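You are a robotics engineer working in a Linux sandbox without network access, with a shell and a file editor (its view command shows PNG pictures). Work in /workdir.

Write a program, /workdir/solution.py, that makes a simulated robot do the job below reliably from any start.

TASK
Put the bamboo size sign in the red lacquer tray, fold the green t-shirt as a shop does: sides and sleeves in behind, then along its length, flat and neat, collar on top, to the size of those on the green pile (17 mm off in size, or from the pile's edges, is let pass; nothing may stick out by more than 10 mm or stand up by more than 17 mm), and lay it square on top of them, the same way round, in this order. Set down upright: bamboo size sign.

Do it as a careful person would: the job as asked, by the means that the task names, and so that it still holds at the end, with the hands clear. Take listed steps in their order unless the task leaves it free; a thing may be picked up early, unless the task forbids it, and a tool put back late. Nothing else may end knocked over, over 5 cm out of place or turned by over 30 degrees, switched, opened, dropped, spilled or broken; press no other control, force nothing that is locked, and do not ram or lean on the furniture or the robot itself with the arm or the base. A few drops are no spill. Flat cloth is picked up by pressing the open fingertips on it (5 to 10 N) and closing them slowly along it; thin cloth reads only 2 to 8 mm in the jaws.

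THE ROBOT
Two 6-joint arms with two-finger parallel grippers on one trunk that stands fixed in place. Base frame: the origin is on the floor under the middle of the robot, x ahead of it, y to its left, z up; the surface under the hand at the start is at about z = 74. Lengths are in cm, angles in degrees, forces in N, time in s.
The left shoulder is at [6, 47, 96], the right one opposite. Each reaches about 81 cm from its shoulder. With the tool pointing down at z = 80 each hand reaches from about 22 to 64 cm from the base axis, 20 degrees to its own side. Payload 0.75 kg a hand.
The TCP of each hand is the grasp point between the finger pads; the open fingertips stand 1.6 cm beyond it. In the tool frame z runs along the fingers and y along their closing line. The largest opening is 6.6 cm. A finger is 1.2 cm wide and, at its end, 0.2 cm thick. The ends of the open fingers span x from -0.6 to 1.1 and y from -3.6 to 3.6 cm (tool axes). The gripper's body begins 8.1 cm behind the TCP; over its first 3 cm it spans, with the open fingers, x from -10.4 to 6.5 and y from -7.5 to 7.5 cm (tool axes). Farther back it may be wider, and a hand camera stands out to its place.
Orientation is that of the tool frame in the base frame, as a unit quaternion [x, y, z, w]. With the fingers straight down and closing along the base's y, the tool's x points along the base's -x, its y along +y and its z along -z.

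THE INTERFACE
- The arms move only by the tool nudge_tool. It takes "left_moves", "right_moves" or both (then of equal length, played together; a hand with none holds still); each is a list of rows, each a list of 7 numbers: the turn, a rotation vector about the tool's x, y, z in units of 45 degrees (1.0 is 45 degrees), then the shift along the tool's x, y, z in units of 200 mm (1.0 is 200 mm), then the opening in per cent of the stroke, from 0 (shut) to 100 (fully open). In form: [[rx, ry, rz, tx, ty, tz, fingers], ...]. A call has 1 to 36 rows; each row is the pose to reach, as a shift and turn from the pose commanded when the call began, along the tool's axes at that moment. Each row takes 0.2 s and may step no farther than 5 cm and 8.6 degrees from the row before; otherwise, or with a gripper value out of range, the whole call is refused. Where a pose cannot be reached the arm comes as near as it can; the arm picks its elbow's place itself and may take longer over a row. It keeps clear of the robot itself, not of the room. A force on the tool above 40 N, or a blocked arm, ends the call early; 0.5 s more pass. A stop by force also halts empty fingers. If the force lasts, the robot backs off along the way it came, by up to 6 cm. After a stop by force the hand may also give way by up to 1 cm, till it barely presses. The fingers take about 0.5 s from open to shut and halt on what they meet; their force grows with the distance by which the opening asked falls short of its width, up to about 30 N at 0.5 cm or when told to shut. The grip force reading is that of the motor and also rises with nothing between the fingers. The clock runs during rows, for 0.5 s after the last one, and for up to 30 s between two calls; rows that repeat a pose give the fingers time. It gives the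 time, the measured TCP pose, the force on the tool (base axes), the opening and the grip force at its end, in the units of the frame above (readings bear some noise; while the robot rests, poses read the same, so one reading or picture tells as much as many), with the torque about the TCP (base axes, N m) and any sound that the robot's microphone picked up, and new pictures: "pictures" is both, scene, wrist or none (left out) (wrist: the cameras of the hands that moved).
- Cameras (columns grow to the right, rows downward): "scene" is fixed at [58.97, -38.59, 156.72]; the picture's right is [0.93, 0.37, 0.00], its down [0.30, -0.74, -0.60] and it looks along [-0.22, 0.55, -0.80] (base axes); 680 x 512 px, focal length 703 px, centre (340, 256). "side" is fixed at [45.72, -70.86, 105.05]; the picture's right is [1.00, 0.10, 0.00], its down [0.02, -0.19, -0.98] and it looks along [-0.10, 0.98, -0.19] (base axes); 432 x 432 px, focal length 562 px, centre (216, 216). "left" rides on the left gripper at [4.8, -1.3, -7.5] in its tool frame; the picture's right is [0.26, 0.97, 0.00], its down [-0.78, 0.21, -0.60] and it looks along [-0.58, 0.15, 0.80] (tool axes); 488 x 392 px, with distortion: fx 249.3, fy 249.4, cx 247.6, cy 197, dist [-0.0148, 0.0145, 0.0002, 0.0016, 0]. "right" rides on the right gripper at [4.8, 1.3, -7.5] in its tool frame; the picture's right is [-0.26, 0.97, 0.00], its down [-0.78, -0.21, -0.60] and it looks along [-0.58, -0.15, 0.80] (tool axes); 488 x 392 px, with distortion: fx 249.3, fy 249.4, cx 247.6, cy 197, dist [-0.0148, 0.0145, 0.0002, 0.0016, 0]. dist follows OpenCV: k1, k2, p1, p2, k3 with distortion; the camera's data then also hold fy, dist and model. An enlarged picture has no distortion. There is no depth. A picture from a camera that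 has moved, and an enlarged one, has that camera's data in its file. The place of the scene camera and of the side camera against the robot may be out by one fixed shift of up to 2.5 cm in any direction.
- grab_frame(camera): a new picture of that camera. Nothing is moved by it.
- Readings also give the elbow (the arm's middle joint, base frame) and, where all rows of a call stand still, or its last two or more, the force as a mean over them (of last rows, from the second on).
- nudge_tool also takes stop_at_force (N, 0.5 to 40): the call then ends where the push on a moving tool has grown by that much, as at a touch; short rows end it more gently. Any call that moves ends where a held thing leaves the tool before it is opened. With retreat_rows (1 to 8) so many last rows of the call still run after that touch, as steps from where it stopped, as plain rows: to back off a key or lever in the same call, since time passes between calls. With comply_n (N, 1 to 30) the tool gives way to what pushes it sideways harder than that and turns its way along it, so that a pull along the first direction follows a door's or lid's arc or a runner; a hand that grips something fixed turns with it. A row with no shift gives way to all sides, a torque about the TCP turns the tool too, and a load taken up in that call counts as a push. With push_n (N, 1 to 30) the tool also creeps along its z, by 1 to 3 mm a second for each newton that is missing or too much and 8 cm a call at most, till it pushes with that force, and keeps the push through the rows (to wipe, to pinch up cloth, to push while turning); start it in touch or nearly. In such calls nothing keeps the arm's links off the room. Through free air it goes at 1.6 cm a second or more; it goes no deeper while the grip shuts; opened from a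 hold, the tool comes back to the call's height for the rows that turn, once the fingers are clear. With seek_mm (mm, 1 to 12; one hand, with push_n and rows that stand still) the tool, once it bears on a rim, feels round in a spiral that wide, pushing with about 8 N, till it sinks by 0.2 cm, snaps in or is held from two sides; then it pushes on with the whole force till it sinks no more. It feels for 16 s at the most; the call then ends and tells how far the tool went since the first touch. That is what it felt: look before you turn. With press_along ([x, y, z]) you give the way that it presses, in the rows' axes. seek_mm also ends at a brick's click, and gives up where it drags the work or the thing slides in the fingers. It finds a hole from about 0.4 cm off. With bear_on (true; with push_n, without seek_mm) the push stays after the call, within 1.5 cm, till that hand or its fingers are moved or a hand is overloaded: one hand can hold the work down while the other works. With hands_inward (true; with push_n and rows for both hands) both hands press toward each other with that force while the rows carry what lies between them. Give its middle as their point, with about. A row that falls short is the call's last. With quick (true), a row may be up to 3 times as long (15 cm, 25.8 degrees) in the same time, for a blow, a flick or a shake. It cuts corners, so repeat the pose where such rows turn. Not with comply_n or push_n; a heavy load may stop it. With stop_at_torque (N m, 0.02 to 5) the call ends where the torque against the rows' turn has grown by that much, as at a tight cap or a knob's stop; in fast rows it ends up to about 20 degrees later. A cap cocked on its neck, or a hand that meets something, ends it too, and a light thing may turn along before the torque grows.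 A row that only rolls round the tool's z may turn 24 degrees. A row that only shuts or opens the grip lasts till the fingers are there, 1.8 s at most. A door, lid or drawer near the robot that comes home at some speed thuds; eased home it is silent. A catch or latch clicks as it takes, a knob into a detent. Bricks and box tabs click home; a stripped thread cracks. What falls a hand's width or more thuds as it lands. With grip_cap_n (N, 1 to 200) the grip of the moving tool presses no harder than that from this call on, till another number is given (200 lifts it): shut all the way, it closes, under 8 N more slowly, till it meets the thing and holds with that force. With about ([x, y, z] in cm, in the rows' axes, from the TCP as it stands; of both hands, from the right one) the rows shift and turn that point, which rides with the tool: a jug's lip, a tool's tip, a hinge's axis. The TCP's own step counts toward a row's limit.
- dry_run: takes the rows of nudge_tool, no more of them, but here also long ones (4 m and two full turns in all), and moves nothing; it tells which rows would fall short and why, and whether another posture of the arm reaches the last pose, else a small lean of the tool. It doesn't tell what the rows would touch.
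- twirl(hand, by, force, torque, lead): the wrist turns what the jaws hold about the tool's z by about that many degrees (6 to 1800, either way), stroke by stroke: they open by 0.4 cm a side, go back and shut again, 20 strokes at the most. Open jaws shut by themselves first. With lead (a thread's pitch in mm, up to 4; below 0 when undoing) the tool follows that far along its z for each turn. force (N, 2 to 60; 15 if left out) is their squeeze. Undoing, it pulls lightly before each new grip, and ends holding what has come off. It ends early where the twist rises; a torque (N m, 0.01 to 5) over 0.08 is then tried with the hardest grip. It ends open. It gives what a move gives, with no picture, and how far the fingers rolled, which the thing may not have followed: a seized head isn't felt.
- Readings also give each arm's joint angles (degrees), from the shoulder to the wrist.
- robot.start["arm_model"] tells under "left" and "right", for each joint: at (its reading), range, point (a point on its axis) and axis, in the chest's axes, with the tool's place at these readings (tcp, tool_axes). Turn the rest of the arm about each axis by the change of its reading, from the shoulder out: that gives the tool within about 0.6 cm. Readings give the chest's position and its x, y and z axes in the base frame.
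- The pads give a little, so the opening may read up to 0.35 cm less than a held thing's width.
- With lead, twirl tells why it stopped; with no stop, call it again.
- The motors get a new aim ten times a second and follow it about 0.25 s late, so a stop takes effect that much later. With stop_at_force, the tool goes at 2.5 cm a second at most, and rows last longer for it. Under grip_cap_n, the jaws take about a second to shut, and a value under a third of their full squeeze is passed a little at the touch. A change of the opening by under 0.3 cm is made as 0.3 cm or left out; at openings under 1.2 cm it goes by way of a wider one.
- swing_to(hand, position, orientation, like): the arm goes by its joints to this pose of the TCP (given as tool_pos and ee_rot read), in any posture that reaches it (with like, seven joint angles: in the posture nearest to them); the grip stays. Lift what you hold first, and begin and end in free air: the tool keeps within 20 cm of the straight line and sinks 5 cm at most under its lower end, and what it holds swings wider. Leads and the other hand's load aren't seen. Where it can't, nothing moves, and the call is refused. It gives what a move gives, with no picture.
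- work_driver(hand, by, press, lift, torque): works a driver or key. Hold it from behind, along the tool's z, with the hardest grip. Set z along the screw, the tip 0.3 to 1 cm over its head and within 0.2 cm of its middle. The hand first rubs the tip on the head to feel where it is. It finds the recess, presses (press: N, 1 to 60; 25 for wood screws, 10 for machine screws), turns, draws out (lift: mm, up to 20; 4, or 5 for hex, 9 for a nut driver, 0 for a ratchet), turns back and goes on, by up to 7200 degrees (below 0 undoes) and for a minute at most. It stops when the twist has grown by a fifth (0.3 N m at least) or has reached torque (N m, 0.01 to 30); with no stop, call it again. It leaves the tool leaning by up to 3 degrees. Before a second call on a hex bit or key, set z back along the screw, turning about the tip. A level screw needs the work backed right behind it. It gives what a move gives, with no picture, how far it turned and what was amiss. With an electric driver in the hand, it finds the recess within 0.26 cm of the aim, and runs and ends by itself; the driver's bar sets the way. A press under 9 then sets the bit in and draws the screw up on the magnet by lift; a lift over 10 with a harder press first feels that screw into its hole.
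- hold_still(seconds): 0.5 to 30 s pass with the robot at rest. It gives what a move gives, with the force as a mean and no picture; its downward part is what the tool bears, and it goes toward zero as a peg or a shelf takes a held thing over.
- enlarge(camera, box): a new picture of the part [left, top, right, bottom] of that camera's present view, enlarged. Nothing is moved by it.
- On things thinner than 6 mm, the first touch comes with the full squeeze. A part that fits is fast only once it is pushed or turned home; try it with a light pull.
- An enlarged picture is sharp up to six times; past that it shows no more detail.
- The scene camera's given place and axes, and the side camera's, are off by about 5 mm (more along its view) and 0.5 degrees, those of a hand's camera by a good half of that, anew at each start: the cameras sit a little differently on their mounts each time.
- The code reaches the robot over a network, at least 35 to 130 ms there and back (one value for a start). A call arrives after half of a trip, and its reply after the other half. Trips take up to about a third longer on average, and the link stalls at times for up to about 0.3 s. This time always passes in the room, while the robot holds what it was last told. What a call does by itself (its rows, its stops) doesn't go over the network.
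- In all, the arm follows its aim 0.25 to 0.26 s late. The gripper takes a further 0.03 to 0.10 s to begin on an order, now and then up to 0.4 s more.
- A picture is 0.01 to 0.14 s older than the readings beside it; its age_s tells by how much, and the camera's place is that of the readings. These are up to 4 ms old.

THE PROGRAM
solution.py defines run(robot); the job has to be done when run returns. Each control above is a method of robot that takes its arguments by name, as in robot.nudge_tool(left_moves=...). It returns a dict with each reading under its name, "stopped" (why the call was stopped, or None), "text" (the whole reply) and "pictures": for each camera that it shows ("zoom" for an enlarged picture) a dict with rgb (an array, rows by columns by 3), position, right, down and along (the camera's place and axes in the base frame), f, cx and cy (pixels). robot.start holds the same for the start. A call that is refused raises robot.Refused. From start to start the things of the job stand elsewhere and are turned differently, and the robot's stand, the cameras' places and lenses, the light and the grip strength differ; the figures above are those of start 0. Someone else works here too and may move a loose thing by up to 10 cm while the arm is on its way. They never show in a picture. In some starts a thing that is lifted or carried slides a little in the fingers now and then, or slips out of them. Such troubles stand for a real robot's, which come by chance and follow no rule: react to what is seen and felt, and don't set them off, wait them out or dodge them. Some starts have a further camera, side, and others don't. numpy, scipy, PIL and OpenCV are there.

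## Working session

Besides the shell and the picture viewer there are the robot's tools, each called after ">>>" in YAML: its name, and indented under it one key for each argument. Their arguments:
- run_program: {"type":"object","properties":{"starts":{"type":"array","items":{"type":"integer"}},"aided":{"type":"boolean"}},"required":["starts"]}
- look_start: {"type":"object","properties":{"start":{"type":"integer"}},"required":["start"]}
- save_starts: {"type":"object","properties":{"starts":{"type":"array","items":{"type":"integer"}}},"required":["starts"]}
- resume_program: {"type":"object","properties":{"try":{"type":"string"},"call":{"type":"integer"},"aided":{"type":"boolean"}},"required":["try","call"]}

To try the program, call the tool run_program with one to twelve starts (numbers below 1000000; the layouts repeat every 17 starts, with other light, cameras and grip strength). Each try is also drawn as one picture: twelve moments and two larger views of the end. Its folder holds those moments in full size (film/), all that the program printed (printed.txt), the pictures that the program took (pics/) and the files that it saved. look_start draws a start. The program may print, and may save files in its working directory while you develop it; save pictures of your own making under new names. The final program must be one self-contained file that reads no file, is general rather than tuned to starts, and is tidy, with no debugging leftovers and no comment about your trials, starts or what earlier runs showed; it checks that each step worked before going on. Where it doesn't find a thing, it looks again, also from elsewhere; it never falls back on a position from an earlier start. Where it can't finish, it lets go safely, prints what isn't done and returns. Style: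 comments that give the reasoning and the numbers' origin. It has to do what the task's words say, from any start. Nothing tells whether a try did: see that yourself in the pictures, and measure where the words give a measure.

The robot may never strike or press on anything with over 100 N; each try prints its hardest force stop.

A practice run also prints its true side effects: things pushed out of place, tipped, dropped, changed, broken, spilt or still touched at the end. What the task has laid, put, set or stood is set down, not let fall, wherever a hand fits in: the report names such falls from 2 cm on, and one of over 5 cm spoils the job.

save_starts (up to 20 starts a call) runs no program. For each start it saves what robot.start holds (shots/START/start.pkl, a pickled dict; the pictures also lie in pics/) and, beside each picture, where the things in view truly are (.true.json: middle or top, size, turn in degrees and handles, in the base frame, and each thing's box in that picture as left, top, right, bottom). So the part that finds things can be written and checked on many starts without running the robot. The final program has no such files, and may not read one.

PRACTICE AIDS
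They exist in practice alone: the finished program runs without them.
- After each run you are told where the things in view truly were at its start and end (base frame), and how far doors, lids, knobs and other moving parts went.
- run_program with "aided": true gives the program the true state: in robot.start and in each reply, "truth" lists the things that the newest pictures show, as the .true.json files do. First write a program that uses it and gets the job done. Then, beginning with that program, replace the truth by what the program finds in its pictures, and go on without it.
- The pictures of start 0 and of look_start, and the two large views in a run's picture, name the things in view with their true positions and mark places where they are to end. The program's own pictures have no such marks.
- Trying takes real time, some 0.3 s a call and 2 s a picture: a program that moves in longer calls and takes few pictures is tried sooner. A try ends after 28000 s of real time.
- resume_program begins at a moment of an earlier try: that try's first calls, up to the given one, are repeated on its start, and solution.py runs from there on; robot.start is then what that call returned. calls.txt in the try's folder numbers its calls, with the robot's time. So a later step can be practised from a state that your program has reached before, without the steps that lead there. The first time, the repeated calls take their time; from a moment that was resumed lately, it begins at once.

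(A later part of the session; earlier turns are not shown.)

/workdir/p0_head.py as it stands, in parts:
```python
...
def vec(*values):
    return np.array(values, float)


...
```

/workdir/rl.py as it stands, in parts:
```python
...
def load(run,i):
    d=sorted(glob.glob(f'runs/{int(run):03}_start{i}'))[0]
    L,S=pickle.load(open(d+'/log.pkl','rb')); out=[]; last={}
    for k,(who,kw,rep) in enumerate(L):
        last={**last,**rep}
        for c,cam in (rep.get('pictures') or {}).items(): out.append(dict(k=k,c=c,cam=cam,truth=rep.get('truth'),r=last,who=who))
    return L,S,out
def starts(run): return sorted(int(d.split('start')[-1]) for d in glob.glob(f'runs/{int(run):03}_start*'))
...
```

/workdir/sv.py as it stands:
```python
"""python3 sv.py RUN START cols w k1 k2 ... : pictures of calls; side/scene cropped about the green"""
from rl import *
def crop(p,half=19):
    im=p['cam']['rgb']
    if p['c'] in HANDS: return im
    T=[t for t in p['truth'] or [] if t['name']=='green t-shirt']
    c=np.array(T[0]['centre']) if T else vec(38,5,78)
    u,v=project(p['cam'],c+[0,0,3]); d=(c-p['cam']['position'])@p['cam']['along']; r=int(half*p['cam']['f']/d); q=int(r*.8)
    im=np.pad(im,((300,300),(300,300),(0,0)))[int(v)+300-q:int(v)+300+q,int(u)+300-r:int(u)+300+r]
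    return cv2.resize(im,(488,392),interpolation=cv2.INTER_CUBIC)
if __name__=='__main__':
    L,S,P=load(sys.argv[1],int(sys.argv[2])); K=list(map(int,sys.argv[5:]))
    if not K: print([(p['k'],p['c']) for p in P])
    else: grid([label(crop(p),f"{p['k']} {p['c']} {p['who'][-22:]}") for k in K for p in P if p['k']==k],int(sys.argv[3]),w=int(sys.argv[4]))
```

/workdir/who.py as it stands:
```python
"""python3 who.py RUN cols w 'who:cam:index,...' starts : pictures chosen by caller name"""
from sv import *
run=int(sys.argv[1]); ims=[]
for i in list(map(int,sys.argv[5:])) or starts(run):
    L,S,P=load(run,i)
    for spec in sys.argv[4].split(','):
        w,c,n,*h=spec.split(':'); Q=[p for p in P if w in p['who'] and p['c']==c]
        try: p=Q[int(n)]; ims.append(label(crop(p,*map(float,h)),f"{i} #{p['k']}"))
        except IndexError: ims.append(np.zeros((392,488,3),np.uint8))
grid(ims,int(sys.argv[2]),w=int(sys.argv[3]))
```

View /workdir/v/a.jpg

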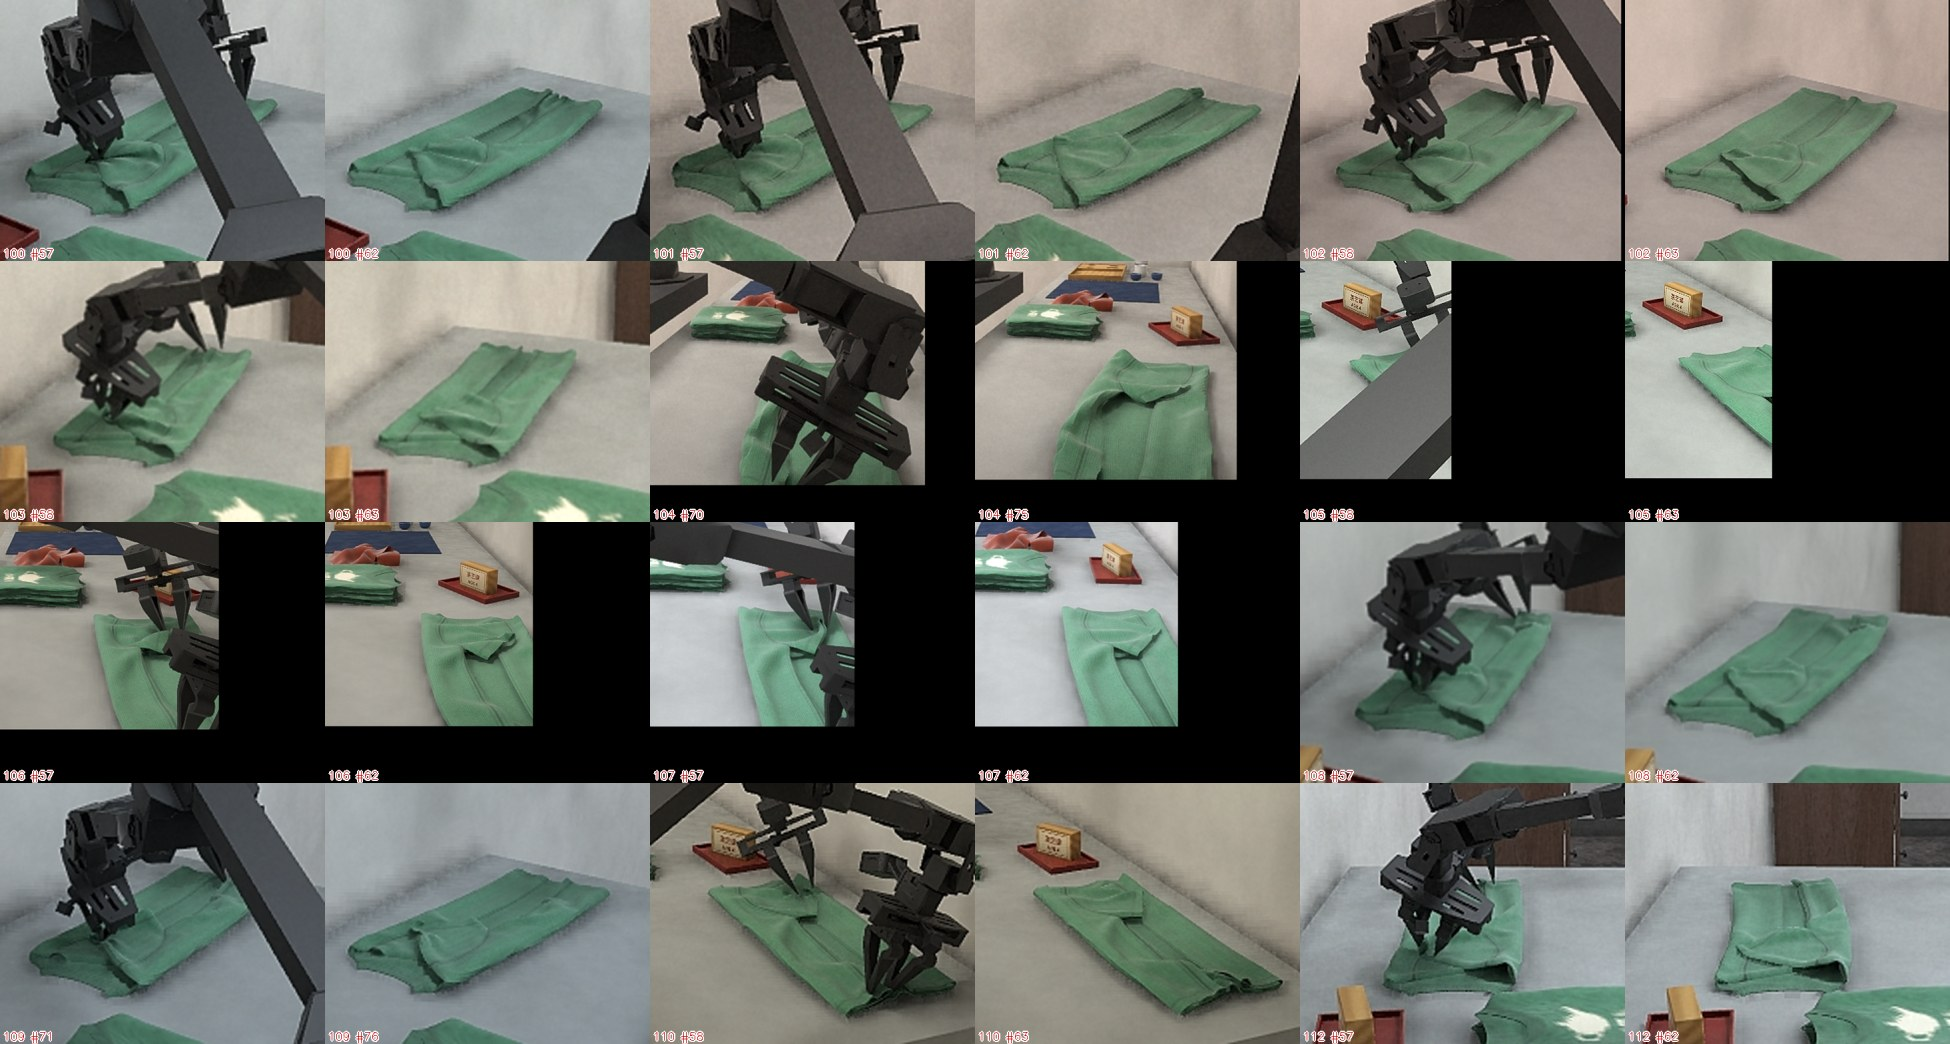

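```bash
cd /workdir && cat > t16.py <<'E'
from rl import *
run=int(sys.argv[1])
for i in starts(run):
    L,S,P=load(run,i)
    def T(k):
        t=[t for p in P if p['k']<=k for t in p['truth'] or [] if t['name']=='folded green t-shirt' and t['centre'][2]>76][-1]; return vec(*t['centre'][:2],t['yaw']+90)
    K={s[0]:s for s in S}
    if 'lay_on_pile' not in K: continue
    a,b=K['fetch_pile'],K['lay_on_pile']
    print(i,'home',T(0),'err',(a[2]['poses'][3]-T(a[1])).round(1),'| fetched',T(b[1]),'err',(b[2]['poses'][3]-T(b[1])).round(1),'| moved in lay',(T(K['return_pile'][1])-T(b[1])).round(1),'| back',(T(1e9)-T(0)).round(1))
E
python3 t16.py 016; for i in 105 109; do sed -n '/== fetch_pile/,/== lay_on/p' runs/016_start$i/log.txt | cut -c1-260; done; for i in 100 102 103 104 105 106 107 108 109 110 112; do echo $i; sed -n '/== lay_on/,/clamp.press/p' runs/016_start$i/log.txt | grep "hand error" | cut -c15- | paste - - ; done; grep -A30 Traceback runs/016_start101/log.txt | tail -8
```

```text
100 home [33.4 30.4  5. ] err [-0.2 -0.1  1. ] | fetched [33.2 23.   0. ] err [-0.1 -0.1  0.2] | moved in lay [ 0.  0. -1.] | back [-0.1  0.  -1. ]
102 home [33.5 31.7  3. ] err [-0.   0.2  0.5] | fetched [33.5 23.1  0. ] err [-0.   0.2  0.2] | moved in lay [0. 0. 0.] | back [-0.1 -0.2  1. ]
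103 home [33. 30. -3.] err [-0.1 -0.1  1.1] | fetched [32.7 23.5 -5. ] err [-0.2 -0.2  0.7] | moved in lay [0. 0. 0.] | back [ 0.1 -0.7  2. ]
104 home [33.4 33.3  5. ] err [0.3 0.1 0.6] | fetched [34.  22.7  6. ] err [0.3 0.1 1. ] | moved in lay [0. 0. 0.] | back [-0.6  0.5  6. ]
105 home [33.5 33.   4. ] err [-0.   0.4  0.2] | fetched [32.8 26.3 -3. ] err [0.  0.7 1.1] | moved in lay [0. 0. 0.] | back [-0.4 -1.3 -6. ]
106 home [33.4 30.6  1. ] err [-0.5 -0.   0.9] | fetched [33.  22.9 -4. ] err [-0.5 -0.2  0.3] | moved in lay [0. 0. 0.] | back [0.1 0.3 0. ]
107 home [33.  32.9  4. ] err [ 0.  -0.1  1. ] | fetched [33.  23.2  2. ] err [ 0.  -0.1  0.3] | moved in lay [0. 0. 0.] | back [-0.3 -0.1  2. ]
108 home [33.7 32.6  5. ] err [ 0.1 -0.   0.8] | fetched [33.8 22.8  2. ] err [ 0.1 -0.1  0.3] | moved in lay [0. 0. 0.] | back [-0.4 -0.2  2. ]
109 home [33.3 31.7 -4. ] err [-0.4 -0.2  1. ] | fetched [32.5 24.2 -9. ] err [-0.2 -0.2  1.5] | moved in lay [0. 0. 0.] | back [ 0.4 -1.5 -5. ]
110 home [29.1 32.6  0. ] err [ 0.5  0.5 -0.4] | fetched [29.9 23.8  0. ] err [ 0.7  0.4 -0.3] | moved in lay [0. 0. 0.] | back [ 0.5 -0.5  3. ]
112 home [38.1 29.9  7. ] err [ 0.  -0.   1.7] | fetched [38.5 23.4  7. ] err [ 0.  -0.   0.8] | moved in lay [0. 0. 0.] | back [-0.3 -0.1  3. ]
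== fetch_pile (after call 92) cpu=2.8
  # packet [34.58, -1.22, 175.92] [21.79, 18.46] [9.66, 8.59] [9.31, 9.36] [10.71, 11.09]
[93] fetch_pile.push_pile.travel t=125.6 | l [34.3, 43.7, 86.5] F=[2, -1, 2] w=6.55 g=0
[94] attempt.fetch_pile.push_pile t=127.2 | l [34.4, 43.6, 77.3] F=[2, -1, 3] w=6.55 g=0
  # hand error left [-0.0, 0.0, -0.0, 0.0, 0.0, 0.0] [0.0, 0.0]
[96] attempt.fetch_pile.push_pile t=129.1 STOP=stopped in row 7 (left hand): the force on the tool passed its limit at 40 N (the readings are from after the stop); the commanded pose is now the measured one | l [34.7, 43.6, 75.1] F=[-1, -1, 1] w=6.55 g=0
   TEXT ['stops so far: 1, the hardest at 40 N', 'stopped in row 7 (left hand): the force on the tool passed its limit at 40 N (the readings are from after the stop); the commanded pose is now the measured one']
[97] attempt.fetch_pile.push_pile t=130.9 | l [33.2, 35.2, 86.8] F=[0, 0, -3] w=6.55 g=0
   TEXT ['stops so far: 1, the hardest at 40 N']
[98] fetch_pile.look.travel t=132.7 | l [30.9, 39.3, 115.8] F=[-2, 2, -4] w=6.55 g=0 | r [40.4, -36.6, 112.8] F=[3, 0, 2] w=6.59 g=0
   TEXT ['stops so far: 1, the hardest at 40 N']
  # pile [0.82, 0.5, 1.0] [32.82, 26.96, -1.94] [34.54, 25.62, -2.55]
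== lay_on_pile (after call 101) cpu=3.0
== fetch_pile (after call 107) cpu=3.0
  # packet [35.47, -0.84, 182.54] [20.96, 18.62] [9.06, 9.48] [8.88, 9.82] [10.34, 10.78]
[108] fetch_pile.push_pile.travel t=141.0 | l [33.5, 43.1, 87.0] F=[1, 0, 2] w=6.59 g=0
[109] attempt.fetch_pile.push_pile t=142.5 | l [33.7, 42.9, 78.0] F=[1, 1, 3] w=6.59 g=0
  # hand error left [0.0, 0.0, -0.0, 0.0, 0.0, 0.0] [0.0, 0.0]
[111] attempt.fetch_pile.push_pile t=144.7 STOP=stopped in row 8 (left hand): the force on the tool passed its limit at 40 N (the readings are from after the stop); the commanded pose is now the measured one | l [34.1, 40.6, 74.7] F=[0, 0, -1] w=6.59 g=0
   TEXT ['stops so far: 1, the hardest at 40 N', 'stopped in row 8 (left hand): the force on the tool passed its limit at 40 N (the readings are from after the stop); the commanded pose is now the measured one']
[112] attempt.fetch_pile.push_pile t=146.2 | l [33.6, 33.8, 86.3] F=[0, 1, -4] w=6.59 g=0
   TEXT ['stops so far: 1, the hardest at 40 N']
[113] fetch_pile.look.travel t=148.0 | l [31.1, 39.2, 116.2] F=[-4, 2, -5] w=6.59 g=0 | r [40.0, -37.1, 113.3] F=[0, 0, 0] w=6.59 g=0
   TEXT ['stops so far: 1, the hardest at 40 N']
  # pile [0.81, 0.6, 0.98] [32.26, 23.98, -7.49] [33.53, 23.84, -7.99]
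== lay_on_pile (after call 116) cpu=3.2
100
 left [-0.03, 0.09, -0.2, 1.43, 0.02, -0.84] [0.11, 0.25, 0.0]	 right [-0.05, -0.28, -0.31, 0.56, 0.57, -4.22] [0.13, 0.22, 0.06]
 left [0.18, 0.4, -0.17, 0.27, -0.5, -0.25] [0.25, 0.0, 0.0]	 right [-0.41, -0.34, 0.23, -0.14, 0.85, 0.42] [0.14, 0.0, 0.0]
102
 left [0.17, -0.05, 0.07, -0.2, 0.03, 1.56] [0.29, 0.32, 0.0]	 right [-0.02, -0.12, 0.1, -0.18, -0.39, 1.92] [0.15, 0.21, 0.06]
 left [0.27, 0.07, -0.13, 0.85, -0.5, 1.68] [0.25, 0.0, 0.0]	 right [-0.03, 0.21, -0.04, 0.38, 0.3, 0.57] [0.11, 0.0, 0.0]
103
 left [0.3, -0.01, 0.08, -0.52, -1.86, 1.33] [0.15, 0.33, 0.0]	 right [-0.09, -0.61, 0.05, 0.76, -0.1, 2.21] [0.1, 0.22, 0.0]
 left [0.5, -0.06, 0.04, -0.2, -0.72, 1.82] [0.21, 0.0, 0.0]	 right [0.11, -0.44, 0.43, 0.64, 1.61, -1.02] [0.33, 0.0, 0.0]
104
 left [0.39, 0.05, -0.17, 0.73, 0.08, 2.55] [0.26, 0.21, 0.0]	 right [0.24, -0.29, -0.09, 0.02, -0.28, -2.25] [0.1, 0.18, 0.0]
 left [0.12, 0.02, 0.03, -0.43, -0.01, 0.01] [0.13, 0.0, 0.0]	 right [0.29, -0.57, 0.11, -0.6, -0.12, 0.12] [0.08, 0.0, 0.0]
105
 left [-0.0, -0.13, 0.04, -0.02, -0.64, -2.1] [0.19, 0.32, 0.0]	 right [0.51, -0.09, -0.11, -0.69, -0.92, -0.43] [0.01, 0.18, 0.0]
 left [0.1, 0.48, -0.29, 0.88, -0.55, -1.42] [0.23, 0.0, 0.0]	 right [-0.07, -0.78, 0.29, -0.98, 0.36, 0.56] [0.15, 0.0, 0.0]
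106
 left [-0.24, 0.12, -0.2, 0.33, 1.21, -1.02] [0.09, 0.29, 0.0]	 right [-0.61, -0.6, 0.03, -0.58, 1.16, -0.67] [0.14, 0.14, 0.09]
 left [0.04, 0.4, -0.23, 0.7, -0.07, 0.09] [0.37, 0.0, 0.0]	 right [-0.16, 0.23, 0.11, 0.56, 0.92, -0.98] [0.14, 0.0, 0.0]
107
 left [-0.1, 0.06, 0.05, -0.13, -0.04, -0.37] [0.18, 0.32, 0.0]	 right [-0.19, -0.44, 0.01, 0.09, 0.11, 2.12] [0.13, 0.19, 0.06]
 left [0.08, 0.02, -0.15, 0.91, -0.7, 0.12] [0.32, 0.0, 0.0]	 right [-0.06, -0.22, 0.3, 0.13, 1.39, -1.16] [0.2, 0.0, 0.0]
108
 left [0.11, -0.02, 0.04, 0.02, -0.43, 0.7] [0.22, 0.32, 0.0]	 right [0.48, -0.66, -0.25, -1.17, -0.3, -2.23] [0.17, 0.2, 0.13]
 left [0.42, 0.04, -0.06, 0.25, -0.43, 1.12] [0.2, 0.0, 0.0]	 right [0.18, -0.96, 0.14, -1.08, -0.12, 0.25] [0.1, 0.0, 0.0]
109
 left [-0.3, 0.16, 0.2, 0.22, -1.25, -0.95] [0.03, 0.21, 0.0]	 right [-0.94, 0.03, 0.06, 1.61, 1.51, 1.36] [0.1, 0.13, 0.0]
 left [-0.07, 0.3, -0.15, 0.33, -0.28, -1.0] [0.11, 0.0, 0.0]	 right [-0.01, -0.35, 0.11, -0.32, -0.05, -0.25] [0.15, 0.0, 0.0]
110
 left [0.04, -0.22, 0.36, -1.65, -1.09, -0.11] [0.14, 0.2, 0.0]	 right [0.2, 0.33, -0.13, 0.44, -0.45, -0.52] [0.0, 0.11, 0.07]
 left [0.0, 0.0, -0.0, 0.0, 0.0, 0.0] [0.0, 0.0, 0.0]	 right [-0.17, -0.12, 0.03, -0.13, 0.1, 0.83] [0.12, 0.0, 0.0]
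112
 left [0.17, 0.11, 0.4, -0.56, -2.05, 0.1] [0.33, 0.38, 0.0]	 right [0.05, 0.22, -0.14, 1.63, 0.26, 0.33] [0.14, 0.2, 0.06]
 left [0.34, -0.02, 0.15, -0.76, -0.2, 1.09] [0.22, 0.0, 0.0]	 right [0.27, -0.58, 0.1, -0.59, -0.23, 0.28] [0.07, 0.0, 0.0]
                              ~~~~~~~~~~~~~~~~~~~^^
  File "solution.py", line 867, in measure_packet
    crease, neck = side_of(outline, packet, 180, -7, 7), side_of(outline, packet, 0, -2.5, 2.5).mean()
                                                         ~~~~~~~^^^^^^^^^^^^^^^^^^^^^^^^^^^^^^^
  File "solution.py", line 382, in side_of
    raise Failed("an edge of the t-shirt is not where it should be")
<run_path>.Failed: an edge of the t-shirt is not where it should be
```

```bash
cd /workdir && python3 who.py 016 5 390 'push_pile.hand_error:left:0,fold_in_half.clamp.snap:left:1,fold_in_half.clamp.snap:right:1,attempt.lay_on_pile.snap:left:0,attempt.lay_on_pile.snap:right:0' 100 105 109 110
```

```text
(no output)
```

View /workdir/v/a.jpg

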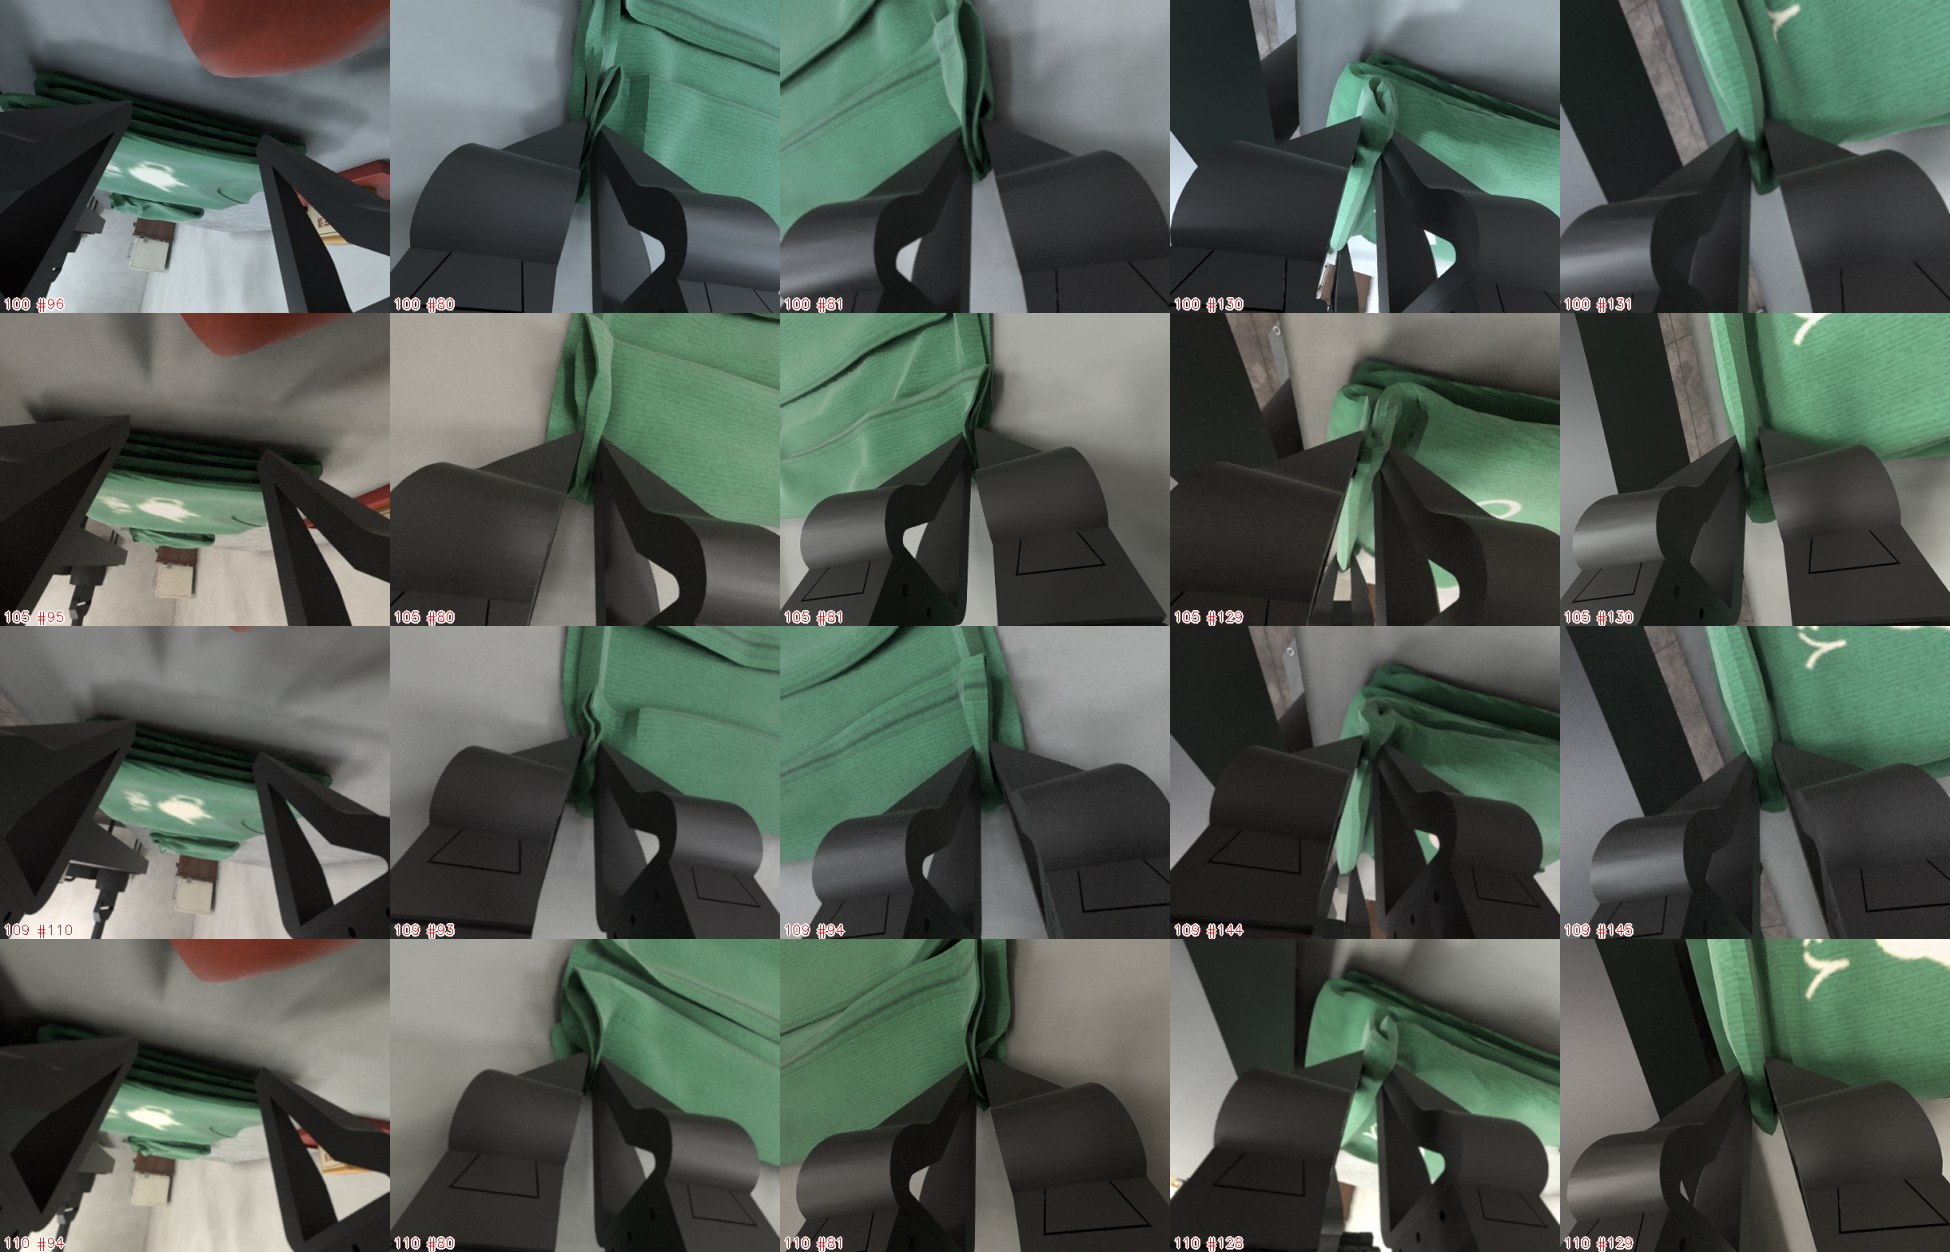

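```bash
cd /workdir && ls runs/016_start100/pics | head -8; for k in "# match" "# seen" "# sign match" "# sign near" "# sign width" "# tray" "# placed" "# shirt" "# strip" "# far"; do echo "$k"; grep -h "$k" runs/016_*/log.txt | sed "s/.*$k//" | cut -c1-34 | tr '\n' '|'; echo; done; grep -h "# part" runs/01[3456]_*/log.txt | awk '{print $NF}' | sort | uniq -c | head -12 | tr '\n' ' '; echo; grep -h "fold_first_side.pinch.shut" runs/01[0-6]_*/log.txt | grep -o "w=[0-9.]*" | sort | uniq -c | tr '\n' ' '; echo; grep -h "STOP=" runs/01[0-6]_*/log.txt | sed 's/^\[[0-9]*\] //; s/t=[0-9.]* //' | cut -c1-110 | sort | uniq -c;  grep -h "TEXT" runs/016_*/log.txt | cut -c1-200 | sort | uniq -c
```

```text
000_left.json
000_left.png
000_right.json
000_right.png
000_scene.json
000_scene.png
000_side.json
000_side.png
# match
 0.58 0.67 0.69| 0.67 0.75 0.9| 0.82 0.75 0.83| 0.7 0.64 0.83| 0.82 0.77 0.78| 0.7 0.72 0.73| 0.66 0.72 0.74| 0.81 0.69 0.72| 0.87 0.73 0.73| 0.7 0.65 0.64| 0.64 0.64 0.68| 0.84 0.76 0.94|
# seen
 [1.0, 1.0, 0.82, 0.46]| [0.95, 1.0, 0.92, 0.52]| [1.0, 1.0, 0.84, 0.44]| [1.0, 1.0, 0.81, 0.44]| [1.0, 1.0, 0.81, 0.37]| [1.0, 1.0, 0.99, 0.36]| [1.0, 1.0, 0.8, 0.46]| [1.0, 1.0, 0.85, 0.43]| [1.0, 1.0, 0.83, 0.44]| [1.0, 1.0, 0.84, 0.39]| [0.8, 1.0, 0.42, 0.35]| [0.96, 1.0, 0.83, 0.51]|
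# sign match
 0.87 [1.0] [33.31, 29.95, -80.66]| 0.82 [1.0] [38.47, 30.87, -88.85]| 0.8 [1.0] [33.6, 31.54, -84.14]| 0.86 [1.0] [32.93, 29.54, -88.96]| 0.83 [1.0] [33.67, 32.97, -81.58]| 0.5 [1.0] [33.64, 32.89, -82.9]| 0.86 [1.0] [33.0, 30.18, -84.84]| 0.83 [1.0] [33.07, 32.42, -82.69]| 0.84 [1.0] [33.74, 32.14, -80.69]| 0.86 [1.0] [32.94, 31.06, -91.01]| 0.88 [1.0] [29.22, 32.51, -87.37]| 0.82 [1.0] [38.04, 29.62, -78.4]|
# sign near
 [0.93, 0.47, 0.04] [33.09, 29.98,| [0.93, 0.46, 0.0] [38.44, 30.94, | [1.0, 0.44, 0.21] [33.33, 31.44, | [1.0, 0.45, 0.22] [32.65, 29.47, | [1.0, 0.56, 0.15] [33.21, 32.9, -| [1.0, 0.4, 0.21] [33.5, 32.81, -8| [1.0, 0.5, 0.22] [32.71, 30.07, -| [0.93, 0.48, 0.04] [32.84, 32.36,| [1.0, 0.58, 0.06] [33.49, 31.98, | [0.93, 0.5, 0.05] [32.91, 31.13, | [0.94, 0.37, 0.0] [29.02, 32.46, | [0.98, 0.58, 0.03] [37.9, 29.36, |
# sign width
 2.93 2.31| 2.94 2.1| 2.94 2.4| 2.92 1.86| 2.96 2.26| 2.94 2.8| 2.94 2.11| 2.92 1.96| 2.94 2.1| 2.94 2.19| 2.94 1.36| 2.94 1.24|
# tray
 [0.82] [55.15, 31.71, -89.37] [0.| [0.93] [65.55, 29.74, -91.49] [0.| [0.83] [64.92, 31.31, -80.93] [0.| [0.77] [58.96, 30.28, -64.87] [0.| [0.79] [64.1, 33.66, -67.06] [0.1| [0.92] [58.41, 32.72, -80.86] [0.| [0.79] [62.0, 31.51, -59.05] [0.0| [0.74] [59.6, 37.29, -91.33] [0.1| [0.95] [58.95, 34.18, -99.89] [0.| [0.78] [62.23, 36.63, -89.56] [-0| [0.75] [56.23, 29.81, -85.27] [1.| [0.86] [62.46, 30.55, -80.98] [0.|
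# placed
 0.7 [0.8] [55.01, 30.84, -70.48]| 0.65 [0.81] [65.76, 29.01, -74.89| 0.71 [0.48] [66.85, 32.25, -71.84| 0.67 [0.81] [59.68, 30.19, -62.74| 0.56 [1.0] [64.9, 33.2, -65.96]| 0.57 [0.76] [58.73, 32.55, -76.71| 0.65 [0.96] [62.1, 31.21, -59.21]| 0.62 [1.0] [60.03, 36.66, -72.57]| 0.7 [0.86] [58.72, 34.16, -78.91]| 0.57 [1.0] [61.94, 36.06, -73.2]| 0.68 [1.0] [56.85, 30.25, -61.5]| 0.65 [0.84] [62.64, 30.23, -72.58|
# shirt
 0.94 [1.0, 0.81, 0.45] [24.18, -1| 0.92 [0.83, 0.66, 0.36] [44.88, -| 0.89 [0.95, 0.92, 0.51] [27.74, -| 0.86 [0.64, 0.88, 0.48] [50.26, -| 0.85 [1.0, 0.85, 0.47] [21.71, -5| 0.91 [0.78, 0.8, 0.39] [45.23, -3| 0.9 [1.0, 0.8, 0.43] [23.58, -10.| 0.9 [0.86, 0.82, 0.4] [44.17, -31| 0.92 [1.0, 0.82, 0.37] [24.66, -5| 0.92 [0.72, 0.81, 0.38] [45.34, -| 0.93 [1.0, 0.99, 0.37] [24.46, -3| 0.9 [0.71, 0.79, 0.37] [43.83, -3| 0.93 [1.0, 0.81, 0.46] [24.1, -4.| 0.91 [0.65, 0.8, 0.37] [43.67, -3| 0.94 [1.0, 0.86, 0.42] [25.78, -5| 0.91 [0.72, 0.84, 0.44] [44.36, -| 0.94 [1.0, 0.85, 0.44] [24.57, -4| 0.92 [0.73, 0.85, 0.38] [44.39, -| 0.91 [1.0, 0.83, 0.36] [22.76, -3| 0.88 [0.71, 0.75, 0.35] [44.89, -| 0.82 [0.8, 0.43, 0.35] [18.72, -5| 0.84 [0.53, 0.48, 0.35] [41.66, -| 0.9 [0.97, 0.83, 0.5] [28.33, -8.| 0.89 [0.63, 0.82, 0.47] [50.38, -|
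# strip
 0.86 [56.02, -28.24, 89.25] [17.5| 0.68 [55.62, -1.09, 181.25] [17.3| 0.87 [55.35, -28.92, 88.98] [17.6| 0.66 [55.71, -0.29, 183.81] [17.0| 0.88 [57.08, -28.69, 94.62] [16.9| 0.7 [55.76, 0.18, 181.9] [16.59, | 0.87 [55.52, -29.54, 91.62] [17.0| 0.7 [54.73, -2.47, 177.37] [16.47| 0.88 [53.84, -28.94, 84.23] [18.6| 0.64 [56.69, -0.89, 178.65] [18.6| 0.85 [55.22, -30.19, 90.37] [16.9| 0.7 [55.16, -1.35, 178.95] [16.84| 0.88 [55.47, -28.76, 89.24] [17.7| 0.69 [55.81, -1.0, 179.54] [17.6,| 0.89 [55.93, -28.65, 92.58] [17.2| 0.68 [55.57, -0.97, 180.8] [16.77| 0.86 [53.9, -29.43, 83.78] [18.3,| 0.65 [55.78, -1.55, 179.12] [18.2| 0.89 [53.68, -28.9, 85.36] [18.23| 0.67 [55.15, -0.21, 183.51] [17.1| 0.89 [55.29, -28.7, 91.92] [16.69| 0.65 [55.63, -1.14, 180.77] [16.4| 0.86 [57.93, -28.22, 96.3] [17.03| 0.64 [55.03, 0.51, 184.92] [16.8,|
# far
 [8.68, 8.63]| [8.96, 8.9]| [8.12, 7.77]| [7.47, 8.61]| [6.09, 9.66]| [6.01, 9.45]| [7.99, 9.11]| [8.95, 8.54]| [6.49, 9.54]| [8.48, 8.88]| [8.48, 8.82]| [7.61, 8.34]|
      1 0.75       1 0.79       1 0.81       2 0.82       1 0.84       1 0.86       2 0.89       2 0.93       1 0.96       1 0.97       1 0.99     188 1.0 
      1 w=0.0       1 w=0.17       3 w=0.21       3 w=0.22       1 w=0.23       1 w=0.27       3 w=0.3       7 w=0.31      19 w=0.32      11 w=0.33      23 w=0.34      18 w=0.35      10 w=0.36       2 w=0.37       3 w=0.38       1 w=0.39       1 w=0.42       1 w=0.44       1 w=0.45       1 w=0.47       1 w=0.48       1 w=0.49       1 w=0.5       1 w=0.52       4 w=0.53       3 w=0.55       1 w=0.56       4 w=0.59       2 w=0.6       3 w=0.61       6 w=0.62       2 w=0.63       2 w=0.64       1 w=0.65       2 w=0.66       3 w=0.67       2 w=0.68       5 w=0.7       2 w=0.72       3 w=0.74       1 w=0.78       1 w=0.79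 
      1 _run_code.fold_first_side.carry STOP=stopped in row 4 (right hand): the held thing left the tool; the commande
      1 attempt.fetch_pile.push_pile STOP=stopped in row 7 (left hand): the force on the tool passed its limit at 40 N
      1 attempt.fetch_pile.push_pile STOP=stopped in row 8 (left hand): the force on the tool passed its limit at 40 N
      1 attempt.lay_on_pile.carry STOP=stopped in row 5 (left hand): the held thing left the tool; the commanded pose 
      1 clamp.hover.travel STOP=stopped in row 6 (left hand): the force on the tool passed its limit at 40 N (the read
      1 clamp.press.shift STOP=stopped in row 7 (left hand): the force on the tool passed its limit at 40 N (the readi
      1 fold_first_side.pinch.shut STOP=stopped in row 4 (left hand): the held thing left the tool; the commanded pose
      1 fold_in_half.clamp.shut STOP=stopped in row 4 (left hand): the force on the tool passed its limit at 40 N (the
      1 turn_strip.slide.carry STOP=stopped in row 12 (left hand): the force on the tool passed its limit at 40 N (the
      1    TEXT ["left hand out of reach, approached as far as the arm can: row 2 (row 2: the arm would meet the robot's body; short by 0.5 cm and 0.0 degrees)", 'right hand out of reach, approached as far as
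      1    TEXT ["left hand out of reach, approached as far as the arm can: row 2 (row 2: the arm would meet the robot's body; short by 1.0 cm and 0.0 degrees)"]
      1    TEXT ["left hand out of reach, approached as far as the arm can: row 2 (row 2: the arm would meet the robot's body; short by 1.3 cm and 0.0 degrees)"]
      1    TEXT ["left hand out of reach, approached as far as the arm can: row 2 (row 2: the arm would meet the robot's body; short by 2.0 cm and 0.0 degrees)", "right hand out of reach, approached as far as
      1    TEXT ["right hand out of reach, approached as far as the arm can: row 2 (row 2: the arm would meet the robot's body; short by 0.4 cm and 0.0 degrees)", 'stops so far: 1, the hardest at 40 N']
      1    TEXT ['right hand out of reach, approached as far as the arm can: row 1 (row 1: joint 2 at its end (1 is at the shoulder); short by 0.4 cm and 2.0 degrees)', 'stops so far: 1, the hardest at 40 N']
      1    TEXT ['right hand out of reach, approached as far as the arm can: row 1 (row 1: joint 2 at its end (1 is at the shoulder); short by 1.1 cm and 1.0 degrees)', 'stops so far: 1, the hardest at 40 N']
      1    TEXT ['right hand out of reach, approached as far as the arm can: row 3 (row 3: joint 2 at its end (1 is at the shoulder); short by 0.5 cm and 2.0 degrees)']
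      1    TEXT ['right hand out of reach, approached as far as the arm can: row 3 (row 3: joint 2 at its end (1 is at the shoulder); short by 1.0 cm and 0.0 degrees)']
      1    TEXT ['stops so far: 1, the hardest at 40 N', 'stopped in row 7 (left hand): the force on the tool passed its limit at 40 N (the readings are from after the stop); the commanded pose is now the mea
      1    TEXT ['stops so far: 1, the hardest at 40 N', 'stopped in row 8 (left hand): the force on the tool passed its limit at 40 N (the readings are from after the stop); the commanded pose is now the mea
     47    TEXT ['stops so far: 1, the hardest at 40 N']
```

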